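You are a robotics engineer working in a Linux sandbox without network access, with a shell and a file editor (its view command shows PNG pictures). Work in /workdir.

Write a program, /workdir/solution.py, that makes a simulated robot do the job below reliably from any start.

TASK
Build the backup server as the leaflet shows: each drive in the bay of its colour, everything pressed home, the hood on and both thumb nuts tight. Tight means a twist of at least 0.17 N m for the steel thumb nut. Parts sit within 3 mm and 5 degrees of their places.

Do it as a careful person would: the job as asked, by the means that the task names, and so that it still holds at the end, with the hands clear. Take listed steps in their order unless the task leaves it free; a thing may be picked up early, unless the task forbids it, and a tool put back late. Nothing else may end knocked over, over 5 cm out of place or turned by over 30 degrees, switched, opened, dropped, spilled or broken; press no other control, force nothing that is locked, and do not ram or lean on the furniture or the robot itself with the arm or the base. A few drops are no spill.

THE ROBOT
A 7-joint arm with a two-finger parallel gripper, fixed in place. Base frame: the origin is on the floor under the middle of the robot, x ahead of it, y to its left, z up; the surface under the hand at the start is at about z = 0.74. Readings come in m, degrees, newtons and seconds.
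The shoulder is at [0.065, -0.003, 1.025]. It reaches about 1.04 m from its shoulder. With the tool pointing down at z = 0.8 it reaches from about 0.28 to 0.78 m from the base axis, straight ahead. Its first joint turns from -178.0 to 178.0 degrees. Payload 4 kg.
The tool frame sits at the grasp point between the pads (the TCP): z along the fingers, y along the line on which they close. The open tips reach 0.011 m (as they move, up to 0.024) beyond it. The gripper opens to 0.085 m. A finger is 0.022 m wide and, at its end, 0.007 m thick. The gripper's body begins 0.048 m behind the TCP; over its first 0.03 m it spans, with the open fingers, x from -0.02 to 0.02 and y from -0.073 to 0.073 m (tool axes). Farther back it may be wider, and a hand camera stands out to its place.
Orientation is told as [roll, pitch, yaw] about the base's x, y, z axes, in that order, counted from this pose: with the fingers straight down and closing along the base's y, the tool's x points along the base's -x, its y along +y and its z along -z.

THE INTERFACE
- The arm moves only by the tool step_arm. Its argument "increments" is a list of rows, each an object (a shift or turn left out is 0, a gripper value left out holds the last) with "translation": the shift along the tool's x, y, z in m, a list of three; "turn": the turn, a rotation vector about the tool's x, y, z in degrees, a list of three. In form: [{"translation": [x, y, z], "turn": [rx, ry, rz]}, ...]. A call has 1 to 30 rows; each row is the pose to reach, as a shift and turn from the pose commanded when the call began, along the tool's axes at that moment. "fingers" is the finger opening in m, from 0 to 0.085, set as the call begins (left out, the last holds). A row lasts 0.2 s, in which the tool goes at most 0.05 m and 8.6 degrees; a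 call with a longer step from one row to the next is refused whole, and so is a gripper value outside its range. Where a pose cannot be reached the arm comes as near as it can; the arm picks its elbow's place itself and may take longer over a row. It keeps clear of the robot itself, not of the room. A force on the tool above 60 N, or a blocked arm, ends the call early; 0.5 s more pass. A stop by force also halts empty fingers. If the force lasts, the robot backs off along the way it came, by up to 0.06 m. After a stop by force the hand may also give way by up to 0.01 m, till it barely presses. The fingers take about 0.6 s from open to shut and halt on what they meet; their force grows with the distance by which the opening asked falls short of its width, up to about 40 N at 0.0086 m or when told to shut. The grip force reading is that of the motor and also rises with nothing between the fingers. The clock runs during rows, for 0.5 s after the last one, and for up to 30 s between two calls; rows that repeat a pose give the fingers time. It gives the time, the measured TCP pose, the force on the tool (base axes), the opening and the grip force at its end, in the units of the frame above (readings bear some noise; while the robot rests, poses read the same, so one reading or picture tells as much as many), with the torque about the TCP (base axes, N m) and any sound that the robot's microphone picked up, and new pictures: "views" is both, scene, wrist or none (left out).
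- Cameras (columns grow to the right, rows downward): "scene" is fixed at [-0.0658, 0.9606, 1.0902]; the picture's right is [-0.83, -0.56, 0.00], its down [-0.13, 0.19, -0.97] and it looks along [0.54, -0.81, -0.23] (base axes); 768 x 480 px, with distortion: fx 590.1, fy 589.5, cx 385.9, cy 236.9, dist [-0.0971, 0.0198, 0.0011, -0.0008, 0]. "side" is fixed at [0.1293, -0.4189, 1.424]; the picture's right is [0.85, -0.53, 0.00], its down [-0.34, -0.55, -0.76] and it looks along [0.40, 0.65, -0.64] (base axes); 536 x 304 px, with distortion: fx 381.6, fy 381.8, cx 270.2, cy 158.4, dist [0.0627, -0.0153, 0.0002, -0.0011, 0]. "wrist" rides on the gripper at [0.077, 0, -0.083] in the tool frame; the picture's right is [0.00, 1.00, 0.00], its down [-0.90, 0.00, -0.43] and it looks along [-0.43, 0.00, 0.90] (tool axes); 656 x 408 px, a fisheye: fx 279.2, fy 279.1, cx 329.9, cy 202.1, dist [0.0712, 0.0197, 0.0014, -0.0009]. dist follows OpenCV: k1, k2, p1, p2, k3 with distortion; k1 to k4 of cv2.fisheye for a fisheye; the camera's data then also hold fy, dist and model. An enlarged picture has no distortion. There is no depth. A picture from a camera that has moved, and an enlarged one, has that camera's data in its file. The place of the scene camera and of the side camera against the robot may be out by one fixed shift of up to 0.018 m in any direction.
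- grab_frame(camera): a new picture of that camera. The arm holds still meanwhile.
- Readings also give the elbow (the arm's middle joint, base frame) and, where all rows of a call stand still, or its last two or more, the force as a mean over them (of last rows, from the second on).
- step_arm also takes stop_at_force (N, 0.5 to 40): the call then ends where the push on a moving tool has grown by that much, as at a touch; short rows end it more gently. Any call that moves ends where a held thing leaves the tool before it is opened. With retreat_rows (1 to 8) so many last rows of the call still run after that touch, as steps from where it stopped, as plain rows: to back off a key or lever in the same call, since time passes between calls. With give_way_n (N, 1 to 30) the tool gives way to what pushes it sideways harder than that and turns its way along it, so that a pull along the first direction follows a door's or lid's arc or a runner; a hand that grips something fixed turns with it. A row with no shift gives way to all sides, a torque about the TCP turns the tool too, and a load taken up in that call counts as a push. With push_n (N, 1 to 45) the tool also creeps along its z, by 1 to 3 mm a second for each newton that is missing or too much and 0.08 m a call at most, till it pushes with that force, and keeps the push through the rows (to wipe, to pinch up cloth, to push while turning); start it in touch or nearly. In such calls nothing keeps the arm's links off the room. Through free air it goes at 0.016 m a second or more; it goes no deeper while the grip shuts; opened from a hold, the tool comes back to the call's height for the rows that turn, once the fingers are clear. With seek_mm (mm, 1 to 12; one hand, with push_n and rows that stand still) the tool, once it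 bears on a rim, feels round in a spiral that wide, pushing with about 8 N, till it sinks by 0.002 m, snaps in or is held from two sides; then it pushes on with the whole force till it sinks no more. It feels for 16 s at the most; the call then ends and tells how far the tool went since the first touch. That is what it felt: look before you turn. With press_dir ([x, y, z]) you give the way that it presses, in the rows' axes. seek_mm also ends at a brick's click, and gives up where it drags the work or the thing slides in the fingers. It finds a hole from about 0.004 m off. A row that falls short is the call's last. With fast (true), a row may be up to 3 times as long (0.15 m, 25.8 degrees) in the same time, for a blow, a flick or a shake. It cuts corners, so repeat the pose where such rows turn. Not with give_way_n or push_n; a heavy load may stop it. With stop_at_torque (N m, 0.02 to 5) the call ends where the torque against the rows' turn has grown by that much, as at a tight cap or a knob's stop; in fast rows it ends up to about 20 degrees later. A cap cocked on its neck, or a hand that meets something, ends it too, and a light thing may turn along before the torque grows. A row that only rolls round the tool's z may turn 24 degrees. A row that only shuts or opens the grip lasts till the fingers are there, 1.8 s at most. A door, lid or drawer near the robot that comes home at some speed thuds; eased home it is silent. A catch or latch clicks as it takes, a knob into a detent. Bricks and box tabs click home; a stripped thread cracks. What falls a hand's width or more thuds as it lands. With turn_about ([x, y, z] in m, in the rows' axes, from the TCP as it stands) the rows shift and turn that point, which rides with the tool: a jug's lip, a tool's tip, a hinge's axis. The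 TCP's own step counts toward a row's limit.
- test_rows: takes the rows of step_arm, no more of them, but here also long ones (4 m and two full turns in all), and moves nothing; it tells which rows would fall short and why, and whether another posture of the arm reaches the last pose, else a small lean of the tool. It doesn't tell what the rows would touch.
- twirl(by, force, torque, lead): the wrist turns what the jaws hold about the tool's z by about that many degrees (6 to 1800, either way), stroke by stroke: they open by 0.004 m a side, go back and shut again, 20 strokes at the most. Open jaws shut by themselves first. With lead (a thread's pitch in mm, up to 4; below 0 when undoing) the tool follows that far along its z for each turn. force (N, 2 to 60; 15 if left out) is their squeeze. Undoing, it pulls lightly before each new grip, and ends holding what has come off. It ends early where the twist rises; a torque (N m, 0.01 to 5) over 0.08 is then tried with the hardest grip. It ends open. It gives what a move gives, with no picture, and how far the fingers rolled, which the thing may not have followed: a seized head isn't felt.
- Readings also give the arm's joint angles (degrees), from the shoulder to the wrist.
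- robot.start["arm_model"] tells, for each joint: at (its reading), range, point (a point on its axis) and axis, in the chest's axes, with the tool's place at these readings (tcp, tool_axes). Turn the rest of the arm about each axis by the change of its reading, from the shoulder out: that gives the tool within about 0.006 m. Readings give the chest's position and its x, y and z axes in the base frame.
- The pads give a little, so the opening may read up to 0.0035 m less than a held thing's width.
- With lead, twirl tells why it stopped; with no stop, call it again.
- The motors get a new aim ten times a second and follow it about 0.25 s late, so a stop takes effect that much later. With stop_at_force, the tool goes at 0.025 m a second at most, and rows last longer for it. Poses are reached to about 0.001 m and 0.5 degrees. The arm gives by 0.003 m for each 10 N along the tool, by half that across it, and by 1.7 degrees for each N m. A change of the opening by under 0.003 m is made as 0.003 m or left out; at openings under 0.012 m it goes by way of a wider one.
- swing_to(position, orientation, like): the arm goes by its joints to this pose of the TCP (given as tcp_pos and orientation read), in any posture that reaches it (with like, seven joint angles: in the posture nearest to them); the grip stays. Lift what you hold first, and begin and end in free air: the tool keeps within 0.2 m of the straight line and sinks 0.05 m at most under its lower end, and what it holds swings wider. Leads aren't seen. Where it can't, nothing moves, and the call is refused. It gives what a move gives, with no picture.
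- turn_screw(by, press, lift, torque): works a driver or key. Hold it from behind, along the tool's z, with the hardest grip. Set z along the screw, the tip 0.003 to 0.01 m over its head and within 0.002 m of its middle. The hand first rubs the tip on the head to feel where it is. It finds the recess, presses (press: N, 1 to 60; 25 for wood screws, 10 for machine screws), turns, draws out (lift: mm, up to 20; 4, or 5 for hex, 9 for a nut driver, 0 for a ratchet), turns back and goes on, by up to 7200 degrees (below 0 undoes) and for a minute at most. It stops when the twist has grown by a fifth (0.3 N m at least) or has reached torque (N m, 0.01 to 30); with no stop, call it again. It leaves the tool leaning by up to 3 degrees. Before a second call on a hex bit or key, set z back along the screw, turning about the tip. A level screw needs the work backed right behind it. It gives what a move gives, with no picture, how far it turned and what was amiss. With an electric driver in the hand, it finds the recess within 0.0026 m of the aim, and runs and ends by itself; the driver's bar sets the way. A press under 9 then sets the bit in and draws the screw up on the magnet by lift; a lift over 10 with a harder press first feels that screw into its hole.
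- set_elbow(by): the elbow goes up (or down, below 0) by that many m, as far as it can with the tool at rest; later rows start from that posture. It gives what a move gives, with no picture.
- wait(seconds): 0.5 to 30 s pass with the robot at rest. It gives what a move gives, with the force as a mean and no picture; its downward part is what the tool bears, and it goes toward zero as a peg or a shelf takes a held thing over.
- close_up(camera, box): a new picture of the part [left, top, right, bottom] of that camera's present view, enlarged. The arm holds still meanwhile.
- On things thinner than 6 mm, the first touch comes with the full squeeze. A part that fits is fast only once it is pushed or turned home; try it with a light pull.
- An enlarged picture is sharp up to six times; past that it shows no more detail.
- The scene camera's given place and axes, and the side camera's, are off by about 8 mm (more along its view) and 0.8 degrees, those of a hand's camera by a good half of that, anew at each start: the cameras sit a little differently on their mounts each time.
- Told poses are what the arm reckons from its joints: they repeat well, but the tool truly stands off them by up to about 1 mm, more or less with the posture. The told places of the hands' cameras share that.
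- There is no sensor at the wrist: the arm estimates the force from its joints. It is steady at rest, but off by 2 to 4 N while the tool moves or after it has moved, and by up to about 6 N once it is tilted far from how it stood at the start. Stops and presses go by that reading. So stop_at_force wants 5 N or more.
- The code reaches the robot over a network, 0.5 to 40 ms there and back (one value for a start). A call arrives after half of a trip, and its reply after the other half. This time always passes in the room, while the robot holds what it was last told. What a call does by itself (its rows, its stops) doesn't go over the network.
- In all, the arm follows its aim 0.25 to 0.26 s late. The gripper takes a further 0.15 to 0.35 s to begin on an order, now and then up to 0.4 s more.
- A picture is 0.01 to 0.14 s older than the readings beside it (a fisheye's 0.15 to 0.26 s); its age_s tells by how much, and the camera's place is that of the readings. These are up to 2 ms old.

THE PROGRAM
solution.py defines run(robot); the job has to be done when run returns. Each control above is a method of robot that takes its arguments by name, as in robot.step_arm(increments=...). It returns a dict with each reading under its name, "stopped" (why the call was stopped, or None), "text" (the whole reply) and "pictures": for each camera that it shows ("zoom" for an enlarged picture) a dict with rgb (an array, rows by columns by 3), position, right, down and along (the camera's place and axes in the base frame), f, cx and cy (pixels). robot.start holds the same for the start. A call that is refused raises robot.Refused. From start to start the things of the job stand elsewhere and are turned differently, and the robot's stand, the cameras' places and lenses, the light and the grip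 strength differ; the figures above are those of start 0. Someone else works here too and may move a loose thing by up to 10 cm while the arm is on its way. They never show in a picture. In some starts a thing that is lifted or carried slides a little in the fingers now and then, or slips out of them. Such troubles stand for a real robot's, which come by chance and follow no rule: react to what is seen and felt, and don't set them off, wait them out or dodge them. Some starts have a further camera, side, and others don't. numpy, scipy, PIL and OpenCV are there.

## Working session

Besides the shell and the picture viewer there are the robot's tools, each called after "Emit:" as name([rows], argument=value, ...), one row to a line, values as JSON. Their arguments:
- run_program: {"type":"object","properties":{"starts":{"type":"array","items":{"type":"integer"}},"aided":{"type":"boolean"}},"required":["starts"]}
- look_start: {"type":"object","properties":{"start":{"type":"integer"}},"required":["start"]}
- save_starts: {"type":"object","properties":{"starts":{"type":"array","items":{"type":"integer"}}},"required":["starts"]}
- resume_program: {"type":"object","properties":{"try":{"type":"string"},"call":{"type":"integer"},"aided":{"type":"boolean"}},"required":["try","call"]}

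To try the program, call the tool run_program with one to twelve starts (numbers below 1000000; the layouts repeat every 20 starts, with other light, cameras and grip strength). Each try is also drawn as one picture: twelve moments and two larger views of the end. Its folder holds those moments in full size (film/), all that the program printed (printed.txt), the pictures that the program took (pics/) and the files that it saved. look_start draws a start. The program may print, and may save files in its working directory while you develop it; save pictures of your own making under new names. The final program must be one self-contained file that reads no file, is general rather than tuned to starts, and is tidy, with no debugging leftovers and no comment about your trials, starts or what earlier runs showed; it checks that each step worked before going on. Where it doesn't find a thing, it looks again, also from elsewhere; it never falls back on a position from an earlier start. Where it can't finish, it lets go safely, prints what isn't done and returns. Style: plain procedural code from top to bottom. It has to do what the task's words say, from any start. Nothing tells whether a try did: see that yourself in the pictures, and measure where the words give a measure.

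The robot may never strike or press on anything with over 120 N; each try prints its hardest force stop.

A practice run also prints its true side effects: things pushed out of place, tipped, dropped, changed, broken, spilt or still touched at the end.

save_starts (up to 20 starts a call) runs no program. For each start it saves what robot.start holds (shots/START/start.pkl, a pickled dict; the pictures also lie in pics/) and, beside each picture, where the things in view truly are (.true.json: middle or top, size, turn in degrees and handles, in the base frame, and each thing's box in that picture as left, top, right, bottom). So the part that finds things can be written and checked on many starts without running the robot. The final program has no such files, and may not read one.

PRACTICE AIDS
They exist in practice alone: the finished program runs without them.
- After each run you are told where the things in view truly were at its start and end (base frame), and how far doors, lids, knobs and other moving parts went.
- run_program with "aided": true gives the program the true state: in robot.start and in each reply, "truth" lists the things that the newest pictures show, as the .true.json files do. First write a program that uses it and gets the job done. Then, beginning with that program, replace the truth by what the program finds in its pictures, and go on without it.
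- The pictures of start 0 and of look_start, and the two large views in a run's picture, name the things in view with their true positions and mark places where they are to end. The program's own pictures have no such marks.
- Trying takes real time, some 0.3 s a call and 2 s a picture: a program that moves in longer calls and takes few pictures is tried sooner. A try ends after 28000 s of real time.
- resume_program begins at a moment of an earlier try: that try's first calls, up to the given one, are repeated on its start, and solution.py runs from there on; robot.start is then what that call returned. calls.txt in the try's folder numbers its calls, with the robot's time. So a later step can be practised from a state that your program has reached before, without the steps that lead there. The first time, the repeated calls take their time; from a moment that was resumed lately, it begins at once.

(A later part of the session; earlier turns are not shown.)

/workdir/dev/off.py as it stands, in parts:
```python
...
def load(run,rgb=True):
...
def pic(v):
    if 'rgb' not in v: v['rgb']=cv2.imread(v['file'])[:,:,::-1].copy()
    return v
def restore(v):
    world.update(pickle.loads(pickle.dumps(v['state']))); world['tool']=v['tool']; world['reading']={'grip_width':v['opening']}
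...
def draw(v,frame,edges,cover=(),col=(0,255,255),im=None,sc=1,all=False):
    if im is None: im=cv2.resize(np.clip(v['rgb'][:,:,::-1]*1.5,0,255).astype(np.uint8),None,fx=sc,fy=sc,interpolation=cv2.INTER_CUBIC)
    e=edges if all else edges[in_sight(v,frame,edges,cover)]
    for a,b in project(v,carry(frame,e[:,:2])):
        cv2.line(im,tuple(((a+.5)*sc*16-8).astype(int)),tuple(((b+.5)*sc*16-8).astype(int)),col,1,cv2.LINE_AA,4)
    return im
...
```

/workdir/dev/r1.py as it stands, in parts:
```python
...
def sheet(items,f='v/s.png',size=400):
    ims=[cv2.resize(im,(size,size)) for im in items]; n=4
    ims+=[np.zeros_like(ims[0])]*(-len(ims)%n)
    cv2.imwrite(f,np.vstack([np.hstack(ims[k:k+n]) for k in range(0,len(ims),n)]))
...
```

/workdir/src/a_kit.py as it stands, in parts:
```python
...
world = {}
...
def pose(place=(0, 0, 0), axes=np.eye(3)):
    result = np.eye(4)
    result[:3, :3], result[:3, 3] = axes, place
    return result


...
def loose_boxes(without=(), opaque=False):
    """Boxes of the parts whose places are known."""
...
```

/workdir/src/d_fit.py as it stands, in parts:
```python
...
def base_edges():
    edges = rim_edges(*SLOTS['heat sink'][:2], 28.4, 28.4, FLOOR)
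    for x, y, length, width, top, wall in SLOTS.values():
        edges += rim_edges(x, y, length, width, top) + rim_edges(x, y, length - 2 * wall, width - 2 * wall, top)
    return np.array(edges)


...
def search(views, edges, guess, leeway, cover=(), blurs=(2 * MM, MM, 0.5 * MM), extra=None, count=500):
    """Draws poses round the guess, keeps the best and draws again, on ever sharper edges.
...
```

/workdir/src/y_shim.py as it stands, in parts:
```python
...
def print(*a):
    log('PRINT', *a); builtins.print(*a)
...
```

Emit:
run_program(starts=[67,68,69,71,72,73,74,76], aided=true)

```text
start 67: the program ran to its end; ended at 1703 s after 582 calls; force stops 0; side effects: none; picture: runs/024_start67/film.png
truly, at the start (base frame, m): cooling fan middle [0.339, 0.097, 0.778], turned 28.0 degrees; dust filter middle [0.4, 0.015, 0.785], turned -90.0 degrees; clear server hood middle [0.53, 0.563, 0.825], turned -90.0 degrees; memory module middle [0.385, 0.5, 0.763], turned -90.0 degrees; memory module middle [0.335, 0.5, 0.763], turned -90.0 degrees; heat sink middle [0.392, 0.584, 0.764], turned 50.0 degrees; boot stick middle [0.4, -0.055, 0.77], turned -90.0 degrees; red disk drive middle [0.545, 0.053, 0.798], turned -90.0 degrees; orange disk drive middle [0.545, -0.088, 0.798], turned -90.0 degrees; yellow disk drive middle [0.545, -0.041, 0.798], turned -90.0 degrees; green disk drive middle [0.545, 0.1, 0.798], turned -90.0 degrees; blue disk drive middle [0.545, 0.006, 0.798], turned -90.0 degrees; steel thumb nut middle [0.312, 0.275, 0.755], turned 158.0 degrees; steel thumb nut middle [0.333, 0.168, 0.755], turned -143.0 degrees; server base middle [0.51, 0.28, 0.823], turned -90.0 degrees; blue work board middle [0.46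, 0.28, 0.753], turned -90.0 degrees
truly, at the end (base frame, m): cooling fan middle [0.528, 0.21, 0.808], turned 90.0 degrees; dust filter middle [0.528, 0.179, 0.816], turned -90.0 degrees; clear server hood middle [0.51, 0.28, 0.839], turned -90.0 degrees; memory module middle [0.452, 0.332, 0.793], turned -90.0 degrees; memory module middle [0.479, 0.332, 0.793], turned -90.0 degrees; heat sink middle [0.465, 0.25, 0.794], turned 90.0 degrees; boot stick middle [0.46, 0.19, 0.8], turned -89.0 degrees; red disk drive middle [0.538, 0.378, 0.828], turned -90.0 degrees; orange disk drive middle [0.538, 0.345, 0.828], turned -90.0 degrees; yellow disk drive middle [0.538, 0.312, 0.828], turned -90.0 degrees; green disk drive middle [0.538, 0.279, 0.828], turned -90.0 degrees; blue disk drive middle [0.538, 0.246, 0.828], turned -90.0 degrees; steel thumb nut middle [0.449, 0.386, 0.896], turned 147.0 degrees; steel thumb nut middle [0.571, 0.174, 0.896], turned -154.0 degrees; server leaflet middle [0.774, 0.276, 0.873], turned -101.0 degrees; server base middle [0.51, 0.28, 0.823], turned -90.0 degrees
The server is built.

start 68: the program ran to its end; ended at 1365 s after 426 calls; force stops 0; side effects: none; picture: runs/024_start68/film.png
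truly, at the start (base frame, m): cooling fan middle [0.386, 0.182, 0.778], turned -154.0 degrees; dust filter middle [0.45, -0.035, 0.785], turned -90.0 degrees; clear server hood middle [0.58, 0.513, 0.825], turned -90.0 degrees; memory module middle [0.435, 0.45, 0.763], turned -90.0 degrees; memory module middle [0.385, 0.45, 0.763], turned -90.0 degrees; heat sink middle [0.441, 0.521, 0.764], turned 12.0 degrees; boot stick middle [0.45, -0.105, 0.77], turned -90.0 degrees; red disk drive middle [0.595, 0.003, 0.798], turned -90.0 degrees; orange disk drive middle [0.595, -0.138, 0.798], turned -90.0 degrees; yellow disk drive middle [0.595, -0.091, 0.798], turned -90.0 degrees; green disk drive middle [0.595, 0.05, 0.798], turned -90.0 degrees; blue disk drive middle [0.595, -0.044, 0.798], turned -90.0 degrees; steel thumb nut middle [0.358, 0.532, 0.755], turned -109.0 degrees; steel thumb nut middle [0.506, 0.071, 0.755], turned -42.0 degrees; server base middle [0.56, 0.23, 0.823], turned -90.0 degrees; blue work board middle [0.51, 0.23, 0.753], turned -90.0 degrees
truly, at the end (base frame, m): cooling fan middle [0.578, 0.16, 0.808], turned -90.0 degrees; dust filter middle [0.577, 0.129, 0.816], turned -90.0 degrees; clear server hood middle [0.56, 0.23, 0.839], turned -90.0 degrees; memory module middle [0.502, 0.282, 0.793], turned -89.0 degrees; memory module middle [0.529, 0.282, 0.793], turned -90.0 degrees; heat sink middle [0.515, 0.2, 0.794], turned -90.0 degrees; boot stick middle [0.51, 0.14, 0.8], turned -90.0 degrees; red disk drive middle [0.588, 0.328, 0.828], turned -90.0 degrees; orange disk drive middle [0.588, 0.295, 0.828], turned -90.0 degrees; yellow disk drive middle [0.588, 0.262, 0.828], turned -90.0 degrees; green disk drive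 middle [0.588, 0.229, 0.828], turned -90.0 degrees; blue disk drive middle [0.588, 0.196, 0.828], turned -90.0 degrees; steel thumb nut middle [0.621, 0.124, 0.896], turned -135.0 degrees; steel thumb nut middle [0.499, 0.336, 0.896], turned -52.0 degrees; server base middle [0.56, 0.23, 0.823], turned -90.0 degrees; server leaflet middle [0.817, 0.227, 0.873], turned -97.0 degrees
The server is built.

start 69: the program ran to its end; ended at 2137 s after 692 calls; force stops 0; side effects: bs hood on the floor; picture: runs/024_start69/film.png
truly, at the start (base frame, m): cooling fan middle [0.583, 0.172, 0.778], turned -163.0 degrees; dust filter middle [0.6, 0.015, 0.785], turned -90.0 degrees; clear server hood middle [0.74, 0.61, 0.825], turned -175.0 degrees; memory module middle [0.585, 0.5, 0.763], turned -90.0 degrees; memory module middle [0.535, 0.5, 0.763], turned -90.0 degrees; heat sink middle [0.57, 0.61, 0.764], turned -90.0 degrees; boot stick middle [0.6, -0.055, 0.77], turned -90.0 degrees; red disk drive middle [0.745, 0.053, 0.798], turned -90.0 degrees; orange disk drive middle [0.745, -0.088, 0.798], turned -90.0 degrees; yellow disk drive middle [0.745, -0.041, 0.798], turned -90.0 degrees; green disk drive middle [0.745, 0.1, 0.798], turned -90.0 degrees; blue disk drive middle [0.745, 0.006, 0.798], turned -90.0 degrees; steel thumb nut middle [0.52, 0.292, 0.755], turned 51.0 degrees; steel thumb nut middle [0.65, 0.051, 0.755], turned -36.0 degrees
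truly, at the end (base frame, m): cooling fan middle [0.729, 0.208, 0.808], turned -90.0 degrees; dust filter middle [0.728, 0.175, 0.817], turned -90.0 degrees; clear server hood middle [0.08, 0.403, 0.077], turned 95.0 degrees; memory module middle [0.68, 0.331, 0.793], turned -90.0 degrees; memory module middle [0.653, 0.331, 0.793], turned -90.0 degrees; heat sink middle [0.666, 0.249, 0.794], turned -90.0 degrees; boot stick middle [0.66, 0.188, 0.8], turned -93.0 degrees; red disk drive middle [0.739, 0.376, 0.828], turned -90.0 degrees; orange disk drive middle [0.739, 0.343, 0.828], turned -90.0 degrees; yellow disk drive middle [0.739, 0.31, 0.828], turned -90.0 degrees; green disk drive middle [0.739, 0.277, 0.828], turned -90.0 degrees; blue disk drive middle [0.739, 0.244, 0.828], turned -90.0 degrees; steel thumb nut middle [0.521, 0.291, 0.755], turned 51.0 degrees; steel thumb nut middle [0.65, 0.05, 0.755], turned -36.0 degrees; server base middle [0.711, 0.279, 0.823], turned -90.0 degrees; blue work board middle [0.661, 0.279, 0.753], turned -90.0 degrees
Not done: hood, near nut, far nut.

start 71: the program ran to its end; ended at 1381 s after 438 calls; force stops 0; side effects: none; picture: runs/024_start71/film.png
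truly, at the start (base frame, m): cooling fan middle [0.55, -0.07, 0.778], turned -90.0 degrees; dust filter middle [0.55, -0.135, 0.785], turned -90.0 degrees; clear server hood middle [0.68, 0.413, 0.825], turned -90.0 degrees; memory module middle [0.535, 0.35, 0.763], turned -90.0 degrees; memory module middle [0.485, 0.35, 0.763], turned -90.0 degrees; heat sink middle [0.519, 0.427, 0.764], turned 113.0 degrees; boot stick middle [0.55, -0.205, 0.77], turned -90.0 degrees; red disk drive middle [0.695, -0.097, 0.798], turned -90.0 degrees; orange disk drive middle [0.695, -0.238, 0.798], turned -90.0 degrees; yellow disk drive middle [0.695, -0.191, 0.798], turned -90.0 degrees; green disk drive middle [0.695, -0.05, 0.798], turned -90.0 degrees; blue disk drive middle [0.695, -0.144, 0.798], turned -90.0 degrees; steel thumb nut middle [0.43, 0.208, 0.751], turned 100.0 degrees; steel thumb nut middle [0.522, 0.061, 0.755], turned 89.0 degrees; blue work board middle [0.61, 0.13, 0.753], turned -90.0 degrees; server base middle [0.66, 0.13, 0.823], turned -90.0 degrees
truly, at the end (base frame, m): cooling fan middle [0.678, 0.06, 0.808], turned -90.0 degrees; dust filter middle [0.678, 0.029, 0.815], turned -90.0 degrees; clear server hood middle [0.66, 0.13, 0.839], turned -90.0 degrees; memory module middle [0.602, 0.182, 0.793], turned -90.0 degrees; memory module middle [0.629, 0.182, 0.793], turned -89.0 degrees; heat sink middle [0.615, 0.1, 0.794], turned 90.0 degrees; boot stick middle [0.61, 0.04, 0.8], turned -90.0 degrees; red disk drive middle [0.688, 0.228, 0.828], turned -90.0 degrees; orange disk drive middle [0.688, 0.195, 0.828], turned -90.0 degrees; yellow disk drive middle [0.688, 0.162, 0.828], turned -90.0 degrees; green disk drive middle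 [0.688, 0.129, 0.828], turned -90.0 degrees; blue disk drive middle [0.688, 0.096, 0.828], turned -90.0 degrees; steel thumb nut middle [0.721, 0.024, 0.896], turned 43.0 degrees; steel thumb nut middle [0.599, 0.236, 0.896], turned 53.0 degrees; server base middle [0.66, 0.13, 0.823], turned -90.0 degrees; blue work board middle [0.61, 0.13, 0.753], turned -90.0 degrees
The server is built.

start 72: the program ran to its end; ended at 1384 s after 424 calls; force stops 0; side effects: none; picture: runs/024_start72/film.png
truly, at the start (base frame, m): cooling fan middle [0.397, 0.02, 0.778], turned 175.0 degrees; dust filter middle [0.45, -0.085, 0.785], turned -90.0 degrees; clear server hood middle [0.58, 0.463, 0.825], turned -90.0 degrees; memory module middle [0.435, 0.4, 0.763], turned -90.0 degrees; memory module middle [0.385, 0.4, 0.763], turned -90.0 degrees; heat sink middle [0.435, 0.495, 0.764], turned 48.0 degrees; boot stick middle [0.45, -0.155, 0.77], turned -90.0 degrees; red disk drive middle [0.595, -0.047, 0.798], turned -90.0 degrees; orange disk drive middle [0.595, -0.188, 0.798], turned -90.0 degrees; yellow disk drive middle [0.595, -0.141, 0.798], turned -90.0 degrees; green disk drive middle [0.595, 0.0, 0.798], turned -90.0 degrees; blue disk drive middle [0.595, -0.094, 0.798], turned -90.0 degrees; steel thumb nut middle [0.335, 0.291, 0.749], turned 2.0 degrees; steel thumb nut middle [0.442, 0.101, 0.755], turned -109.0 degrees; blue work board middle [0.51, 0.18, 0.753], turned -90.0 degrees; server base middle [0.56, 0.18, 0.823], turned -90.0 degrees
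truly, at the end (base frame, m): cooling fan middle [0.578, 0.11, 0.808], turned 90.0 degrees; dust filter middle [0.578, 0.079, 0.816], turned -90.0 degrees; clear server hood middle [0.56, 0.18, 0.839], turned -90.0 degrees; memory module middle [0.502, 0.232, 0.793], turned -90.0 degrees; memory module middle [0.529, 0.232, 0.793], turned -89.0 degrees; heat sink middle [0.515, 0.15, 0.794], turned -90.0 degrees; boot stick middle [0.51, 0.09, 0.8], turned -90.0 degrees; red disk drive middle [0.588, 0.278, 0.828], turned -90.0 degrees; orange disk drive middle [0.588, 0.245, 0.828], turned -90.0 degrees; yellow disk drive middle [0.588, 0.212, 0.828], turned -90.0 degrees; green disk drive middle [0.588, 0.179, 0.828], turned -90.0 degrees; blue disk drive middle [0.588, 0.146, 0.828], turned -89.0 degrees; steel thumb nut middle [0.621, 0.074, 0.896], turned -11.0 degrees; steel thumb nut middle [0.499, 0.286, 0.896], turned -122.0 degrees; server base middle [0.56, 0.18, 0.823], turned -90.0 degrees; server leaflet middle [0.803, 0.241, 0.873], turned -96.0 degrees
The server is built.

start 73: the program ran to its end; ended at 1350 s after 427 calls; force stops 0; side effects: none; picture: runs/024_start73/film.png
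truly, at the start (base frame, m): cooling fan middle [0.41, 0.206, 0.778], turned -61.0 degrees; dust filter middle [0.45, -0.035, 0.785], turned -90.0 degrees; clear server hood middle [0.58, 0.513, 0.825], turned -90.0 degrees; memory module middle [0.435, 0.45, 0.763], turned -90.0 degrees; memory module middle [0.385, 0.45, 0.763], turned -90.0 degrees; heat sink middle [0.405, 0.328, 0.764], turned -135.0 degrees; boot stick middle [0.45, -0.105, 0.77], turned -90.0 degrees; red disk drive middle [0.595, 0.003, 0.798], turned -90.0 degrees; orange disk drive middle [0.595, -0.138, 0.798], turned -90.0 degrees; yellow disk drive middle [0.595, -0.091, 0.798], turned -90.0 degrees; green disk drive middle [0.595, 0.05, 0.798], turned -90.0 degrees; blue disk drive middle [0.595, -0.044, 0.798], turned -90.0 degrees; steel thumb nut middle [0.335, 0.219, 0.749], turned 135.0 degrees; steel thumb nut middle [0.394, 0.081, 0.755], turned 8.0 degrees; server base middle [0.56, 0.23, 0.823], turned -90.0 degrees; blue work board middle [0.51, 0.23, 0.753], turned -90.0 degrees
truly, at the end (base frame, m): cooling fan middle [0.578, 0.16, 0.808], turned -90.0 degrees; dust filter middle [0.578, 0.129, 0.816], turned -90.0 degrees; clear server hood middle [0.56, 0.23, 0.839], turned -90.0 degrees; memory module middle [0.502, 0.282, 0.793], turned -89.0 degrees; memory module middle [0.529, 0.282, 0.793], turned -90.0 degrees; heat sink middle [0.515, 0.2, 0.794], turned -91.0 degrees; boot stick middle [0.51, 0.14, 0.8], turned -91.0 degrees; red disk drive middle [0.588, 0.328, 0.828], turned -90.0 degrees; orange disk drive middle [0.588, 0.295, 0.828], turned -90.0 degrees; yellow disk drive middle [0.588, 0.262, 0.828], turned -90.0 degrees; green disk drive middle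 [0.588, 0.229, 0.828], turned -90.0 degrees; blue disk drive middle [0.588, 0.196, 0.828], turned -91.0 degrees; steel thumb nut middle [0.621, 0.124, 0.896], turned 136.0 degrees; steel thumb nut middle [0.499, 0.336, 0.896], turned -14.0 degrees; server leaflet middle [0.812, 0.159, 0.873], turned -82.0 degrees; server base middle [0.56, 0.23, 0.823], turned -90.0 degrees
The server is built.

start 74: the program ran to its end; ended at 1471 s after 482 calls; force stops 0; side effects: none; picture: runs/024_start74/film.png
truly, at the start (base frame, m): cooling fan middle [0.529, 0.001, 0.778], turned 94.0 degrees; dust filter middle [0.55, -0.035, 0.785], turned -90.0 degrees; clear server hood middle [0.68, 0.513, 0.825], turned -90.0 degrees; memory module middle [0.535, 0.45, 0.763], turned -90.0 degrees; memory module middle [0.485, 0.45, 0.763], turned -90.0 degrees; heat sink middle [0.538, 0.538, 0.764], turned 37.0 degrees; boot stick middle [0.55, -0.105, 0.77], turned -90.0 degrees; red disk drive middle [0.695, 0.003, 0.798], turned -90.0 degrees; orange disk drive middle [0.695, -0.138, 0.798], turned -90.0 degrees; yellow disk drive middle [0.695, -0.091, 0.798], turned -90.0 degrees; green disk drive middle [0.695, 0.05, 0.798], turned -90.0 degrees; blue disk drive middle [0.695, -0.044, 0.798], turned -90.0 degrees; steel thumb nut middle [0.465, 0.341, 0.755], turned -151.0 degrees; steel thumb nut middle [0.491, 0.138, 0.755], turned 82.0 degrees
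truly, at the end (base frame, m): cooling fan middle [0.678, 0.16, 0.808], turned 90.0 degrees; dust filter middle [0.678, 0.129, 0.816], turned -90.0 degrees; clear server hood middle [0.66, 0.23, 0.839], turned -90.0 degrees; memory module middle [0.629, 0.282, 0.793], turned -90.0 degrees; memory module middle [0.602, 0.282, 0.793], turned -89.0 degrees; heat sink middle [0.615, 0.2, 0.794], turned 90.0 degrees; boot stick middle [0.61, 0.14, 0.8], turned -90.0 degrees; red disk drive middle [0.688, 0.328, 0.828], turned -90.0 degrees; orange disk drive middle [0.688, 0.295, 0.828], turned -90.0 degrees; yellow disk drive middle [0.688, 0.262, 0.828], turned -90.0 degrees; green disk drive middle [0.688, 0.229, 0.828], turned -90.0 degrees; blue disk drive middle [0.688, 0.196, 0.828], turned -90.0 degrees; steel thumb nut middle [0.721, 0.124, 0.896], turned -169.0 degrees; steel thumb nut middle [0.599, 0.336, 0.896], turned 51.0 degrees; server base middle [0.66, 0.23, 0.823], turned -90.0 degrees; server leaflet middle [0.916, 0.184, 0.873], turned -99.0 degrees
The server is built.

start 76: the program ran to its end; ended at 1454 s after 471 calls; force stops 0; side effects: none; picture: runs/024_start76/film.png
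truly, at the start (base frame, m): cooling fan middle [0.387, 0.29, 0.778], turned 42.0 degrees; dust filter middle [0.4, 0.065, 0.785], turned -90.0 degrees; clear server hood middle [0.577, 0.667, 0.825], turned 166.0 degrees; memory module middle [0.385, 0.55, 0.763], turned -90.0 degrees; memory module middle [0.335, 0.55, 0.763], turned -90.0 degrees; heat sink middle [0.354, 0.632, 0.764], turned -80.0 degrees; boot stick middle [0.4, -0.005, 0.77], turned -90.0 degrees; red disk drive middle [0.545, 0.103, 0.798], turned -90.0 degrees; orange disk drive middle [0.545, -0.038, 0.798], turned -90.0 degrees; yellow disk drive middle [0.545, 0.009, 0.798], turned -90.0 degrees; green disk drive middle [0.545, 0.15, 0.798], turned -90.0 degrees; blue disk drive middle [0.545, 0.056, 0.798], turned -90.0 degrees; steel thumb nut middle [0.287, 0.375, 0.751], turned -65.0 degrees; steel thumb nut middle [0.331, 0.135, 0.755], turned -62.0 degrees; blue work board middle [0.46, 0.33, 0.753], turned -90.0 degrees; server base middle [0.51, 0.33, 0.823], turned -90.0 degrees
truly, at the end (base frame, m): cooling fan middle [0.528, 0.26, 0.808], turned 90.0 degrees; dust filter middle [0.528, 0.229, 0.816], turned -90.0 degrees; clear server hood middle [0.51, 0.33, 0.839], turned -90.0 degrees; memory module middle [0.479, 0.382, 0.793], turned -90.0 degrees; memory module middle [0.452, 0.382, 0.793], turned -89.0 degrees; heat sink middle [0.465, 0.3, 0.794], turned -90.0 degrees; boot stick middle [0.46, 0.24, 0.8], turned -89.0 degrees; red disk drive middle [0.538, 0.428, 0.828], turned -90.0 degrees; orange disk drive middle [0.538, 0.395, 0.828], turned -90.0 degrees; yellow disk drive middle [0.538, 0.362, 0.828], turned -90.0 degrees; green disk drive middle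 [0.538, 0.329, 0.828], turned -90.0 degrees; blue disk drive middle [0.538, 0.296, 0.828], turned -90.0 degrees; steel thumb nut middle [0.571, 0.224, 0.896], turned -155.0 degrees; steel thumb nut middle [0.449, 0.436, 0.896], turned -71.0 degrees; server leaflet middle [0.734, 0.325, 0.873], turned -90.0 degrees; server base middle [0.51, 0.33, 0.823], turned -90.0 degrees
The server is built.
```

```bash
cd /workdir; python dev/sum.py runs/024_start*; sed -n '/INSTALL hood/,$p' runs/024_start69/log.txt | grep -v "PIC\|CLOSEST" | cut -c1-250 | head -50
```

```text
## runs/024_start67
  near mem: R1./1 P4 I* h3.1[2,0,3|0/1] press* h-0.6
  heat sin: S R.85/1 P40 !pick@167 R.86/1 P40 !pick@178 R.81/1 P40 !pick@190 R.88/1 P40 !pick@200 R.81/1 P40 I* h-0.6
  fan: R.86/1 P20 I* R.90/1
  orange d: R1./1 P15 SLIP@367 !bring@367 R.94/0 P15 I* h-0.5
  hood: S R.68/537 R.51/544 R.42/633 R.80/87 noplan noplan S R.98/1 P16 I* h0.4
## runs/024_start68
  heat sin: R.94/1 P40via R.99/1 P40 I* h-0.2
## runs/024_start69
  near mem: R1./1 P4 I* R1./1(0/3)
  fan: R1./1 P20 FORCE@159 I* h-1.0
  green dr: R1./1 P15 FORCE@234 I* h-1.0
  yellow d: R1./1 P15 FORCE@259 I* h-0.5
  orange d: R1./1 P15 FORCE@284 I* h0.2
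  red driv: R1./1 P15 FORCE@309 I* h0.9
  hood: R1./2 P16 !ins@342 R.97/2 P16 !ins@370 R1./5(0/2) P16 !ins@398 R.93/7(0/3) P16 !still !pick@409 R.96/7(0/3) P16 !ins@433 R1./2 P16 !ins@461 R1./6(0/3) P16 !ins@489 R.91/1 P16 !ins@517 R1./1 P16 !ins@545 R.87/1 P16 !ins@573 R.91/4(0/3) P16 !ins@601 R.91/4(0/3) P16 !ins@629 R.93/5(0/3) P16 !ins@657 R.10/873 S R.91/1047 P21via !still !pick@691 FAILED@691
## runs/024_start71
  near mem: R1./2 P4 I* h3.5[2,-0,4|0/2] press* h-0.7
  far nut: S R.83/1(90/90) P23 I h7.4 T h0.3
## runs/024_start72
  filter: R1./1 P6 I* h-1.6[1,0,-3|1/1]
  hood: R1./1 P16 I h1.7[-3,0,0|2/0] press* h1.3
## runs/024_start73
  heat sin: R.94/1 P40 SLIP@125 !bring@125 R.94/1 P40 I* h-0.1
## runs/024_start74
  near mem: R1./1 P4 SLIP@71 !pick@73 R1./1 P4 I* h-0.4
  heat sin: R.88/1 P40via R.99/1 P40 I* h0.1
  filter: R1./1 P6 SLIP@201 !pick@203 R1./1 P6 I h-0.6 press* h-1.1
  red driv: R1./1 P15 FORCE@356 I* h0.5
  hood: R1./1 P16 !still !pick@370 R1./1 P16 I* h0.5
  near nut: R.98/1 P23 SLIP@407 !bring@407 R.98/1 P23 I h5.2 T h0.8
## runs/024_start76
  yellow d: R1./1 P15 SLIP@247 !pick@249 R1./0 P15 I* h-0.3
  hood: R.99/2 P20via SLIP@335 !set_d@335 R1./0 P16 I* h-0.5
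  near nut: R.94/1 P23 I h6.4 !T h0.2 T h0.3
  far nut: S R.91/1(49/49) P23 I h7.2 T h-0.3
[316 1097s] === INSTALL hood
[316 1097s] CHECK_SEAT hood False  
[317 1099s]    step_ increme=12 fingers=0.085 t706 [ 661.7  594.2 1018.7] [12.3, 42.6, -145.0] F [-2.5, 0.2, 0.9] w85.1 J [55, 56, 6, 38, 24, 52, -32]  
[319 1102s]    step_ increme=7 fingers=0.085 t708 [ 698.   565.8 1027.9] [-8.5, 35.1, -153.9] F [-2.5, 0.9, 1.2] w85.1 J [40, 59, -9, 25, 10, 60, -15]  
[320 1103s] RECOGNISE hood 1.02 [741.2 611.3 894.7] y-85.2 t[0. 0.] ERR [ 1.2  1.3 -0.8] dyaw -0.2 tilt 0/0 
[320 1106s] PLAN hood ('cost 3.6', '[706.8 608.4 905.9] y-175.2 t[  5.  -59.8]', 'w 16 open 30', 'twist 0', 'None') 2s
[321 1108s]    step_ increme=2 fingers=0.03 t713 [ 698.   565.8 1028. ] [-8.5, 35.1, -153.9] F [-2.5, 0.8, 1.1] w29.6 J [40, 59, -9, 25, 10, 60, -15]  
[322 1111s]    step_ increme=12 t716 [706.2 608.6 943.8] [0.2, 59.9, -175.3] F [-3.2, -0.8, 0.7] w29.6 J [64, 70, 29, 35, 30, 44, -74]  
[323 1111s] STILL_THERE hood True ERR [ 1.2  1.3 -0.8] dyaw -0.2 tilt 0/0 
[324 1113s]    step_ increme=3 stop_at=9.0 t718 [707.  607.9 906.1] [-0.2, 60.1, -175.3] F [-3.3, -0.4, 0.8] w29.6 J [65, 73, 31, 38, 31, 40, -78]  
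[325 1115s]    step_ increme=2 fingers=0.0 t720 [707.  607.3 907.1] [-0.3, 60.1, -175.5] F [-3.1, -1.2, 1.2] w16.0 J [65, 73, 31, 38, 31, 41, -78]  
[326 1118s]    step_ increme=4 stop_at=20.0 t722 [707.1 608.3 936.6] [-0.2, 59.8, -175.3] F [-3.8, -0.6, -5.2] w16.0 J [64, 70, 29, 36, 30, 43, -75]  
[327 1144s]    step_ increme=18 stop_at=15.0 t746 [ 709.3  245.2 1069.1] [0.6, 60.0, -89.3] F [-3.3, -0.6, -2.1] w16.0 J [-20, 70, -80, 44, 13, 74, 72]  
[328 1145s] FOLLOW_BASE [721.7 317.8 747.8] y0.4 t[ 0. -0.] ERR [11.7 37.8 -0.2] dyaw 0.4 tilt 0/0 
[329 1150s]    step_ increme=5 stop_at=15.0 t751 [ 722.   283.6 1070.3] [-0.2, 60.0, -90.0] F [-2.8, 0.0, -2.5] w16.0 J [-14, 70, -78, 38, 12, 75, 71]  
[330 1151s] FOLLOW_BASE None  
[330 1151s] BRING_OVER_SEAT hood True ERR [-0.2  1.   0.4] dyaw 0.2 tilt 0/0 
[331 1152s]    step_ increme=2 stop_at=12.0 t752 [ 722.   283.8 1062.4] [-0.1, 60.1, -89.4] F [-2.7, -0.5, -2.6] w16.0 J [-14, 71, -78, 38, 12, 75, 72]  
[332 1156s]    step_ increme=30 stop_at=7.0 t754 [ 721.7  282.7 1039.1] [-0.5, 60.3, -89.7] F [-2.6, -0.2, -3.0] w16.0 J [-16, 72, -77, 41, 12, 72, 73] stopped in row 8: the force on the tool changed by as much as was aske 
[333 1175s]    step_ increme=10 push_n=8.0 seek_mm=4.0 t763 [723.2 290.  961.5] [-6.7, 56.2, -93.0] F [-1.8, 2.4, 1.2] w16.0 J [-12, 77, -73, 37, 14, 75, 75] stopped in row 10: it sank and bears again, or is held from two sides; ['the tool went since
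[334 1181s]    step_ increme=10 push_n=18.0 give_wa=2.0 t765 [722.7 291.5 959.8] [-6.3, 57.0, -92.7] F [-2.9, 2.2, 12.8] w16.0 J [-12, 78, -73, 38, 13, 74, 76]  
[335 1185s]    step_ increme=6 push_n=2.0 give_wa=2.0 t767 [723.6 290.9 962.5] [-6.0, 57.5, -92.5] F [-1.9, 2.0, -2.9] w16.0 J [-13, 77, -73, 38, 13, 74, 76]  
[336 1187s]    step_ increme=2 stop_at=15.0 t768 [723.7 291.3 974.3] [-5.9, 57.2, -92.4] F [-1.8, -0.2, -2.9] w16.0 J [-12, 76, -73, 37, 13, 75, 75]  
[337 1192s]    step_ increme=6 stop_at=12.0 t772 [ 721.5  283.  1062.4] [0.4, 59.9, -89.0] F [-1.0, -1.4, -2.5] w16.0 J [-14, 70, -75, 39, 10, 74, 73]  
[338 1206s]    step_ increme=30 stop_at=7.0 t778 [720.6 284.9 967.3] [-0.2, 60.0, -89.5] F [-4.9, 1.2, -0.6] w16.0 J [-17, 77, -75, 47, 12, 66, 78] stopped in row 26: the force on the tool changed by as much as was ask 
[339 1218s]    step_ increme=10 push_n=8.0 seek_mm=9.0 t783 [721.7 293.8 958.6] [-2.6, 56.9, -91.5] F [-2.2, 1.6, -0.6] w16.0 J [-15, 76, -72, 44, 13, 68, 75] stopped in row 10: it sank and bears again, or is held from two sides; ['the tool went sinc
[340 1225s]    step_ increme=10 push_n=18.0 give_wa=2.0 t785 [722.7 298.1 952.7] [-4.7, 57.0, -92.6] F [-2.0, 3.2, 11.7] w16.0 J [-13, 77, -72, 42, 12, 70, 76]  
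[341 1230s]    step_ increme=6 push_n=2.0 give_wa=2.0 t787 [722.1 298.4 952.7] [-4.9, 56.7, -92.8] F [-2.3, 1.3, -5.6] w16.0 J [-13, 77, -72, 42, 12, 70, 75]  
[342 1232s]    step_ increme=2 stop_at=15.0 t788 [722.1 297.7 967.8] [-4.7, 56.3, -92.6] F [-3.1, -0.7, -3.0] w16.0 J [-13, 76, -72, 41, 12, 71, 74]  
[342 1232s] INSERT hood FAILED fast False [-1.  13.4 44.5] 
[343 1259s]    step_ increme=21 stop_at=15.0 t813 [705.5 608.3 937.5] [-0.4, 60.1, -175.2] F [-2.1, -0.7, -4.0] w16.0 J [66, 71, 35, 38, 24, 41, -73]  
[344 1263s]    step_ increme=9 stop_at=6.0 t814 [705.9 609.8 923.3] [-0.6, 60.2, -175.6] F [-2.6, 1.9, -2.8] w16.0 J [66, 72, 36, 37, 24, 41, -74] stopped in row 6: the force on the tool changed by as much as was aske 
[344 1263s] SET_DOWN hood True 
[345 1264s]    step_ increme=2 fingers=0.022 t816 [706.4 608.2 923.7] [0.0, 59.9, -175.0] F [-2.8, 0.8, 1.0] w21.7 J [66, 72, 36, 37, 24, 41, -74]  
[346 1265s]    step_ increme=4 stop_at=12.0 t818 [706.9 608.5 964.3] [0.0, 59.8, -175.1] F [-1.9, -0.5, 0.8] w21.7 J [65, 69, 34, 34, 23, 44, -70]  
[346 1265s] CHECK_SEAT hood False  
[347 1268s]    step_ increme=12 fingers=0.085 t822 [ 647.7  567.3 1035.4] [7.1, 32.2, -142.5] F [-2.4, 0.5, 0.7] w84.7 J [50, 56, 5, 28, 9, 66, -14]  
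[349 1270s]    step_ increme=7 fingers=0.085 t824 [ 699.1  548.3 1035.8] [-15.6, 40.5, -153.1] F [-3.1, -0.5, 1.6] w84.7 J [34, 50, -9, 46, -3, 42, -3]  
[350 1271s] RECOGNISE hood 0.97 [719.  613.5 894.7] y-84.7 t[0. 0.] ERR [-1.   1.5 -0.8] dyaw 0.3 tilt 0/0 
[350 1274s] PLAN hood ('cost 3.4', '[685.9 610.4 907.8] y-174.7 t[  4.8 -51.8]', 'w 16 open 30', 'twist 0', 'None') 2s
[351 1277s]    step_ increme=2 fingers=0.03 t829 [ 699.2  548.2 1035.7] [-15.6, 40.5, -153.1] F [-3.2, -0.4, 1.5] w30.0 J [34, 50, -9, 46, -3, 42, -3]  
[352 1279s]    step_ increme=13 t832 [685.6 610.4 946.8] [-0.2, 51.9, -174.9] F [-2.5, 0.4, 0.5] w30.0 J [64, 69, 32, 31, 14, 50, -61]  
[353 1280s] STILL_THERE hood True ERR [-1.   1.5 -0.8] dyaw 0.3 tilt 0/0 
[354 1282s]    step_ increme=3 stop_at=9.0 t834 [686.4 610.5 907.7] [-0.2, 51.9, -174.9] F [-2.9, 0.5, 1.2] w30.0 J [65, 71, 33, 34, 14, 47, -64]  
[355 1284s]    step_ increme=2 fingers=0.0 t835 [686.4 610.1 907.6] [-0.2, 51.9, -175.2] F [-1.8, -0.3, 0.7] w16.0 J [65, 71, 33, 34, 14, 47, -64]  
[356 1287s]    step_ increme=4 stop_at=20.0 t838 [686.1 610.5 937.7] [0.1, 51.9, -174.6] F [-1.5, 0.2, -5.2] w16.0 J [64, 70, 32, 31, 14, 50, -62]  
[357 1308s]    step_ increme=18 stop_at=15.0 t858 [ 722.   285.6 1071.1] [0.0, 51.9, -89.6] F [-2.1, 0.0, -1.5] w16.0 J [-8, 65, -62, 31, 5, 81, 72]  
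[358 1309s] FOLLOW_BASE None  
[358 1309s] BRING_OVER_SEAT hood True ERR [-0.2  0.3 -0.3] dyaw 0.4 tilt 0/0 
[359 1311s]    step_ increme=2 stop_at=12.0 t860 [ 722.2  285.1 1062.2] [0.0, 51.9, -89.5] F [-2.6, -0.1, -1.6] w16.0 J [-9, 65, -62, 33, 5, 80, 72]  
```

View /workdir/runs/024_start69/film.png

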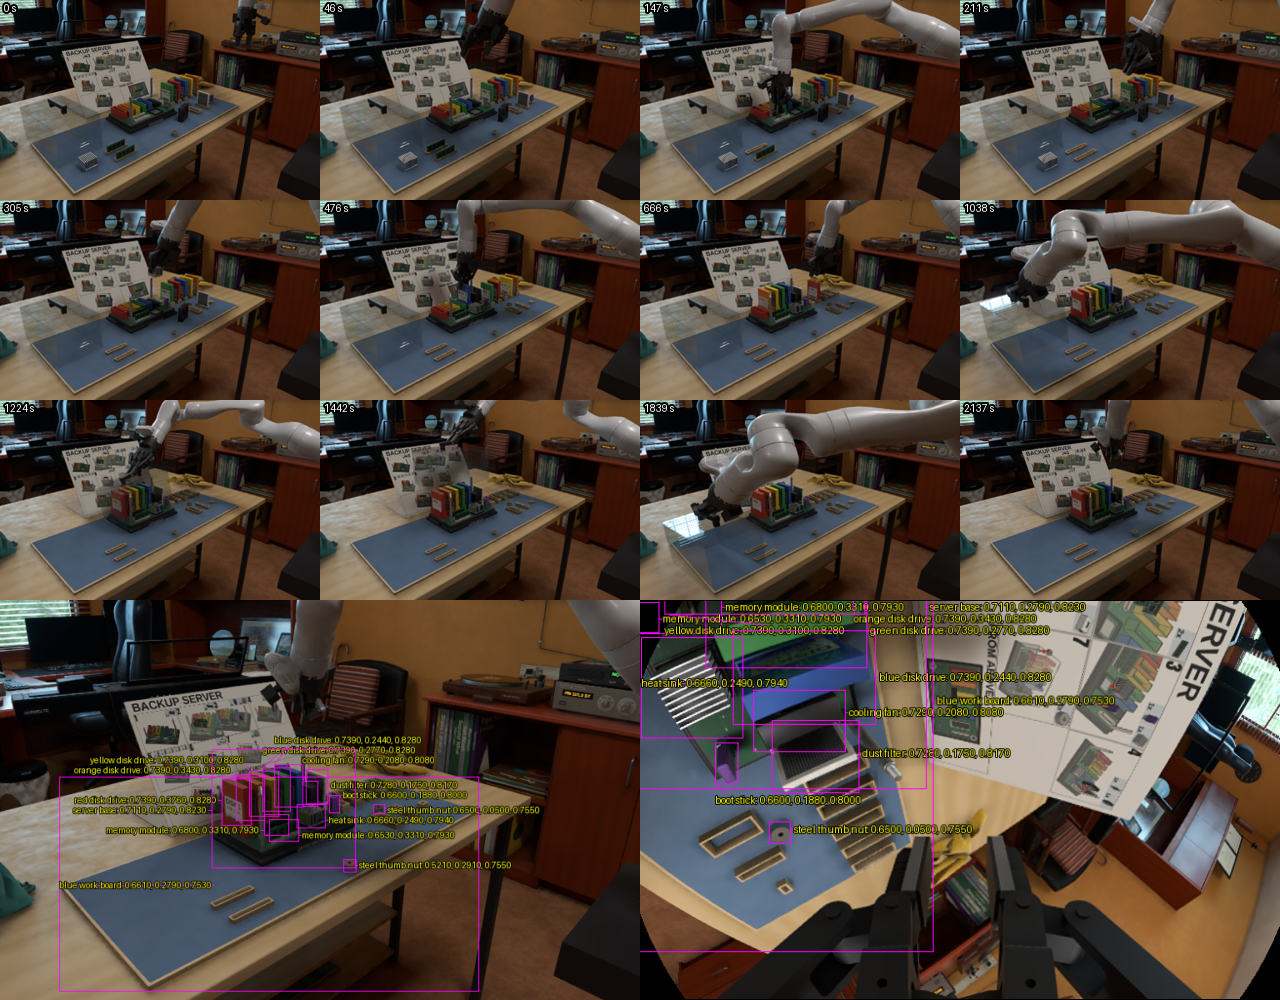

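```bash
cd /workdir; L(){ awk -F'[][ ]' -v a=$2 -v b=$3 '$2>=a && $2<=b' runs/$1/log.txt | grep -v "PIC \|CLOSEST" | sed 's/step_ increme=//; s/ [0-9]*s\]/]/; s/stopped in row/row/; s/the force on the tool changed by as much as was.*/touch/' | cut -c1-${4:-210}; }; declare -f L > dev/L.sh; L 024_start69 156 162 330; echo; L 024_start74 354 358 330; echo; L 024_start69 655 670; echo; L 024_start67 160 167; echo; L 024_start76 400 425 | grep -A3 -B3 twirl
```

```text
[156]    2 stop_at=12.0 t371 [726.1 210.3 861.4] [0.0, 6.7, -179.8] F [-0.8, -0.3, 0.5] w19.9 J [19, 58, 1, 46, 1, 70, -18]  
[157]    7 stop_at=7.0 t373 [726.  210.2 850.2] [-0.3, 7.1, -179.8] F [-1.3, 0.1, -1.0] w19.9 J [19, 59, 1, 47, 1, 67, -18] row 5: touch
[158]    10 push_n=18.0 give_wa=2.0 t375 [726.2 210.3 837.7] [0.0, 6.6, -179.4] F [-5.5, -0.8, 15.3] w19.9 J [19, 60, 1, 47, 1, 67, -18]  
[159]    10 push_n=40.0 give_wa=2.0 t378 [725.8 210.1 837.3] [-0.3, 7.3, -179.7] F [-4.0, -1.1, 2.8] w19.9 J [19, 59, 1, 49, 1, 65, -18] row 10: the arm was blocked; the commanded pose is now the  
[160]    6 push_n=2.0 give_wa=2.0 t380 [726.2 210.  837.5] [-0.3, 6.8, -179.6] F [-1.2, 0.2, 1.1] w19.9 J [19, 60, 1, 48, 1, 66, -18]  
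[160] INSERT fan True fast True [ 0.1  0.2 -0.2] 
[161]    2 fingers=0.0259 t381 [726.2 210.  837.4] [-0.3, 6.8, -179.6] F [-0.9, 0.4, 1.4] w25.6 J [19, 60, 1, 48, 1, 66, -18]  
[162]    4 stop_at=12.0 t384 [725.9 210.  877.6] [-0.3, 6.8, -179.6] F [-1.1, 0.1, 0.7] w25.6 J [19, 58, 1, 44, 1, 71, -18]  

[354]    10 stop_at=7.0 t816 [686.4 329.  878.9] [0.3, 6.9, 180.0] F [0.0, -1.4, 1.8] w14.7 J [30, 60, 3, 39, 1, 75, -29] row 10: touch
[355]    10 push_n=18.0 give_wa=2.0 t818 [686.3 329.  877.4] [0.3, 6.9, -180.0] F [-3.7, -3.9, 15.5] w14.7 J [30, 60, 3, 39, 1, 75, -29]  ['heard: snap']
[356]    10 push_n=40.0 give_wa=2.0 t821 [686.3 329.  877.4] [0.1, 6.9, -180.0] F [-1.0, -3.2, 1.8] w14.7 J [30, 60, 3, 39, 1, 75, -29] row 10: the arm was blocked; the commanded pose is now the  
[357]    6 push_n=2.0 give_wa=2.0 t823 [686.3 329.  877.4] [0.1, 6.9, -180.0] F [0.8, -1.6, -1.0] w14.7 J [30, 60, 3, 39, 1, 75, -29]  
[357] INSERT red drive True fast True [ 0.1 -0.5 -0.1] 
[358]    2 fingers=0.0207 t824 [686.3 329.  877.6] [0.1, 7.0, -180.0] F [1.0, -1.4, 1.9] w21.2 J [30, 60, 3, 39, 1, 75, -29]  

[655]    10 push_n=18.0 give_wa=2.0 t2037 [721.6 316.6 951.6] [-3.7, 49.9, -91.8] F [-1.2, 2.9, 11.1] w16.0 J [-8, 72, -61, 39, 8, 70, 74]  
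[656]    6 push_n=2.0 give_wa=2.0 t2039 [721.5 316.7 951.7] [-3.8, 49.7, -92.1] F [-2.2, 0.9, -7.1] w16.0 J [-8, 72, -61, 39, 8, 70, 74]  
[657]    2 stop_at=15.0 t2040 [721.9 316.9 966.4] [-2.9, 49.8, -91.3] F [-1.8, 0.0, -2.3] w16.0 J [-8, 71, -61, 39, 8, 71, 73]  
[657] INSERT hood FAILED fast False [-0.4 11.6 44. ] 
[658]    21 stop_at=15.0 t2069 [505.2 675.1 939.3] [-0.1, 51.8, -176.2] F [-1.7, 1.2, -4.6] w16.0 J [82, 67, 34, 38, 20, 59, -77]  
[659]    10 stop_at=6.0 t2070 [504.9 676.5 929.6] [0.0, 52.2, -176.2] F [-1.8, 0.0, -3.4] w16.0 J [82, 68, 34, 39, 20, 58, -78] row 6: touch
[659] SET_DOWN hood True 
[660]    2 fingers=0.022 t2072 [505.7 675.7 929.6] [0.0, 52.2, -176.2] F [-1.7, -0.1, 0.6] w22.4 J [82, 68, 34, 39, 20, 58, -78]  ['heard: thud']
[661]    4 stop_at=12.0 t2074 [506.1 675.2 969.7] [0.0, 52.2, -176.2] F [-1.6, -0.3, 0.2] w22.4 J [81, 66, 34, 36, 20, 62, -75]  
[661] CHECK_SEAT hood False  
[662]    11 fingers=0.085 t2078 [ 422.9  650.3 1044.7] [13.4, 28.4, -141.4] F [-1.5, 0.8, 1.5] w84.7 J [76, 53, 17, 31, 12, 79, -33]  
[664]    8 fingers=0.085 t2080 [ 512.2  627.3 1053.8] [-16.7, 24.4, -151.7] F [-1.3, 0.0, 1.2] w84.7 J [52, 48, 1, 40, -7, 64, -18]  
[665] RECOGNISE hood 0.10 [482.8 642.4 883.9] y0.2 t[-0.   0.1] ERR [402.7 239.4 736.4] dyaw -4.8 tilt 0/0 (5s)
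[666]    7 fingers=0.085 t2086 [ 532.8  653.6 1052.4] [-5.5, 32.7, -152.6] F [-0.9, -0.3, 0.2] w84.7 J [61, 52, 10, 32, 2, 64, -28]  
[668]    9 fingers=0.085 t2089 [ 570.8  513.2 1048.3] [-17.6, 20.7, 173.0] F [-0.6, 0.5, -0.1] w84.7 J [53, 40, 13, 54, -4, 60, -48]  
[670]    7 fingers=0.085 t2091 [ 529.1  475.3 1056.6] [-4.5, 29.4, 178.1] F [-0.8, 0.8, 0.4] w84.7 J [66, 36, 21, 63, 9, 61, -54]  

[160]    18 fingers=0.085 t379 [427.7 586.2 957.4] [-5.1, 6.5, -149.3] F [0.7, 0.0, -0.2] w85.1 J [65, 53, 26, 41, -23, 81, -17]  
[161] RECOGNISE heat sink 0.85 [393.1 584.1 763.8] y-39.8 t[0. 0.] ERR [ 1.1  0.1 -0.2] dyaw 0.2 tilt 0/0 
[161] PLAN heat sink ('cost 0.1', '[393.1 584.1 783.5] y140.2 t[0. 0.]', 'w 40 open 54', 'twist 0', 'None') 0s
[162]    2 fingers=0.054 t382 [428.5 585.6 957.6] [-5.1, 6.5, -149.3] F [1.1, -0.5, 0.3] w54.4 J [65, 53, 26, 41, -23, 81, -17]  
[163]    12 t385 [392.9 584.6 953.3] [-0.1, -0.2, 140.4] F [0.3, 0.7, 0.2] w54.4 J [68, 60, 37, 30, -32, 96, -90]  
[164]    5 stop_at=12.0 t391 [393.  583.5 822.5] [0.0, -0.2, 140.1] F [0.3, -0.8, 1.2] w54.4 J [72, 64, 35, 46, -32, 77, -86]  
[165] STILL_THERE heat sink True ERR [ 1.1  0.1 -0.2] dyaw 0.2 tilt 0/0 
[166]    3 stop_at=9.0 t393 [394.9 584.4 789.9] [-0.4, 1.1, 139.7] F [-0.9, -0.8, 3.7] w54.4 J [72, 66, 35, 48, -32, 73, -87] row 3: touch
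[167]    5 t395 [395.3 584.3 840.1] [-0.4, 0.9, 139.7] F [2.3, -0.7, 0.6] w54.4 J [72, 63, 35, 44, -30, 79, -88]  
[167] PICK_UP heat sink FAILED 
[167] CHECK_SEAT heat sink False  

[404]    2 fingers=0.036 t1115 [ 449.1  435.  1056.9] [0.2, -6.4, 168.3] F [0.7, 1.4, -0.5] w36.3 J [46, 44, 3, 40, -7, 100, -57]  
[405]    16 t1118 [450.5 434.1 940.4] [0.0, 0.2, -131.7] F [0.5, 1.5, -0.1] w36.3 J [45, 42, -7, 64, 5, 74, -3]  
[406]    3 stop_at=9.0 t1120 [449.6 434.8 919.7] [0.0, 0.1, -132.2] F [1.5, -1.1, -0.5] w36.3 J [45, 43, -6, 66, 5, 71, -3]  
[407]    twirl by=1800.0 force=15.0 torque=0.25 lead=1.0 t1131 [448.6 435.3 920.1] [0.0, 0.1, -137.6] F [1.9, 1.7, 0.0] w34.5 J [46, 43, -5, 66, 4, 71, -8] the twist at the wrist rose to the torque asked for ['
[408]    2 fingers=0.036 t1133 [448.5 435.3 920.1] [0.0, 0.1, -137.6] F [1.8, 1.7, 0.0] w37.2 J [46, 43, -5, 66, 4, 71, -8]  
[409]    4 stop_at=12.0 t1135 [448.6 435.3 960.4] [-0.1, 0.1, -137.6] F [0.7, 0.9, -4.0] w37.2 J [46, 41, -5, 62, 4, 77, -8]  
[409] TIGHTEN near nut True 
```

```bash
cd /workdir; cat > /tmp/d.py <<'E'
exec(open('/workdir/dev/r1.py').read().split("if __name__")[0])
ims=[]
for run,calls in (('024_start69',(328,330)),('024_start74',None),('024_start68',None)):
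    V=load('runs/'+run,False)
    vs=[v for v in V if v['call'] in calls] if calls else [v for v in V if 'bring_over_seat' in v['tag'] and v['args'][1]>.12][:1]
    for v in vs:
        pic(v); restore(v); ims.append(draw(v,world['board']@pose((.05,0,0)),base_edges(),loose_boxes(['hood'],opaque=True)))
sheet(ims)
E
python /tmp/d.py; grep -h -B1 "BRING_OVER_SEAT hood" runs/02[034]_start*/log.txt | grep FOLLOW | sed 's/.*BASE//; s/.*ERR//' | cut -c1-40 | tr '\n' '|'; echo; grep -h "FOLLOW_BASE" runs/02[34]_start*/log.txt | python -c "
import sys,re,numpy as np
E=[];n=0
for l in sys.stdin:
    m=re.search(r'ERR \[(.*?)\]',l)
    if m: E.append(np.hypot(*map(float,m.group(1).split()[:2])))
    n+='None' in l
print(len(E),n,np.percentile(E,[50,90,99]),sorted(E)[-8:])"
```

```text
 [ 0.3 -1.4 -1.7] dyaw 0.0 tilt 0/0 | [-0.3  1.   0.3] dyaw -0.4 tilt 0/0 | [-0.2 -0.9 -0.4] dyaw -0.2 tilt 0/0 | None  | [-1.   0.4 -1.5] dyaw 0.0 tilt 0/0 | [ 1.5 -0.3 -1.7] dyaw 0.1 tilt 0/0 | [ 0.4  0.3 -2. ] dyaw -0.1 tilt 0/0 | None  | None  | None  | None  | None  | None  | None  | None  | None  | None  | None  | None  | [ 0.7  0.2 -0.4] dyaw -0.2 tilt 0/0 | [ 1.3 -0.3 -1.7] dyaw 0.1 tilt 0/0 | [-0.6  1.  -2.8] dyaw -0.0 tilt 0/0 | [-0.6  1.3 -0.5] dyaw -0.0 tilt 0/0 | [ 1.9  0.7 -0.3] dyaw -0.3 tilt 0/0 |
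260 21 [0.82462113 1.36305679 2.343299  ] [np.float64(2.0223748416156684), np.float64(2.0248456731316584), np.float64(2.1095023109728985), np.float64(2.1840329667841556), np.float64(2.2), np.float64(2.5495097567963922), np.float64(2.6570660511172846), np.float64(39.569306286565094)]
```

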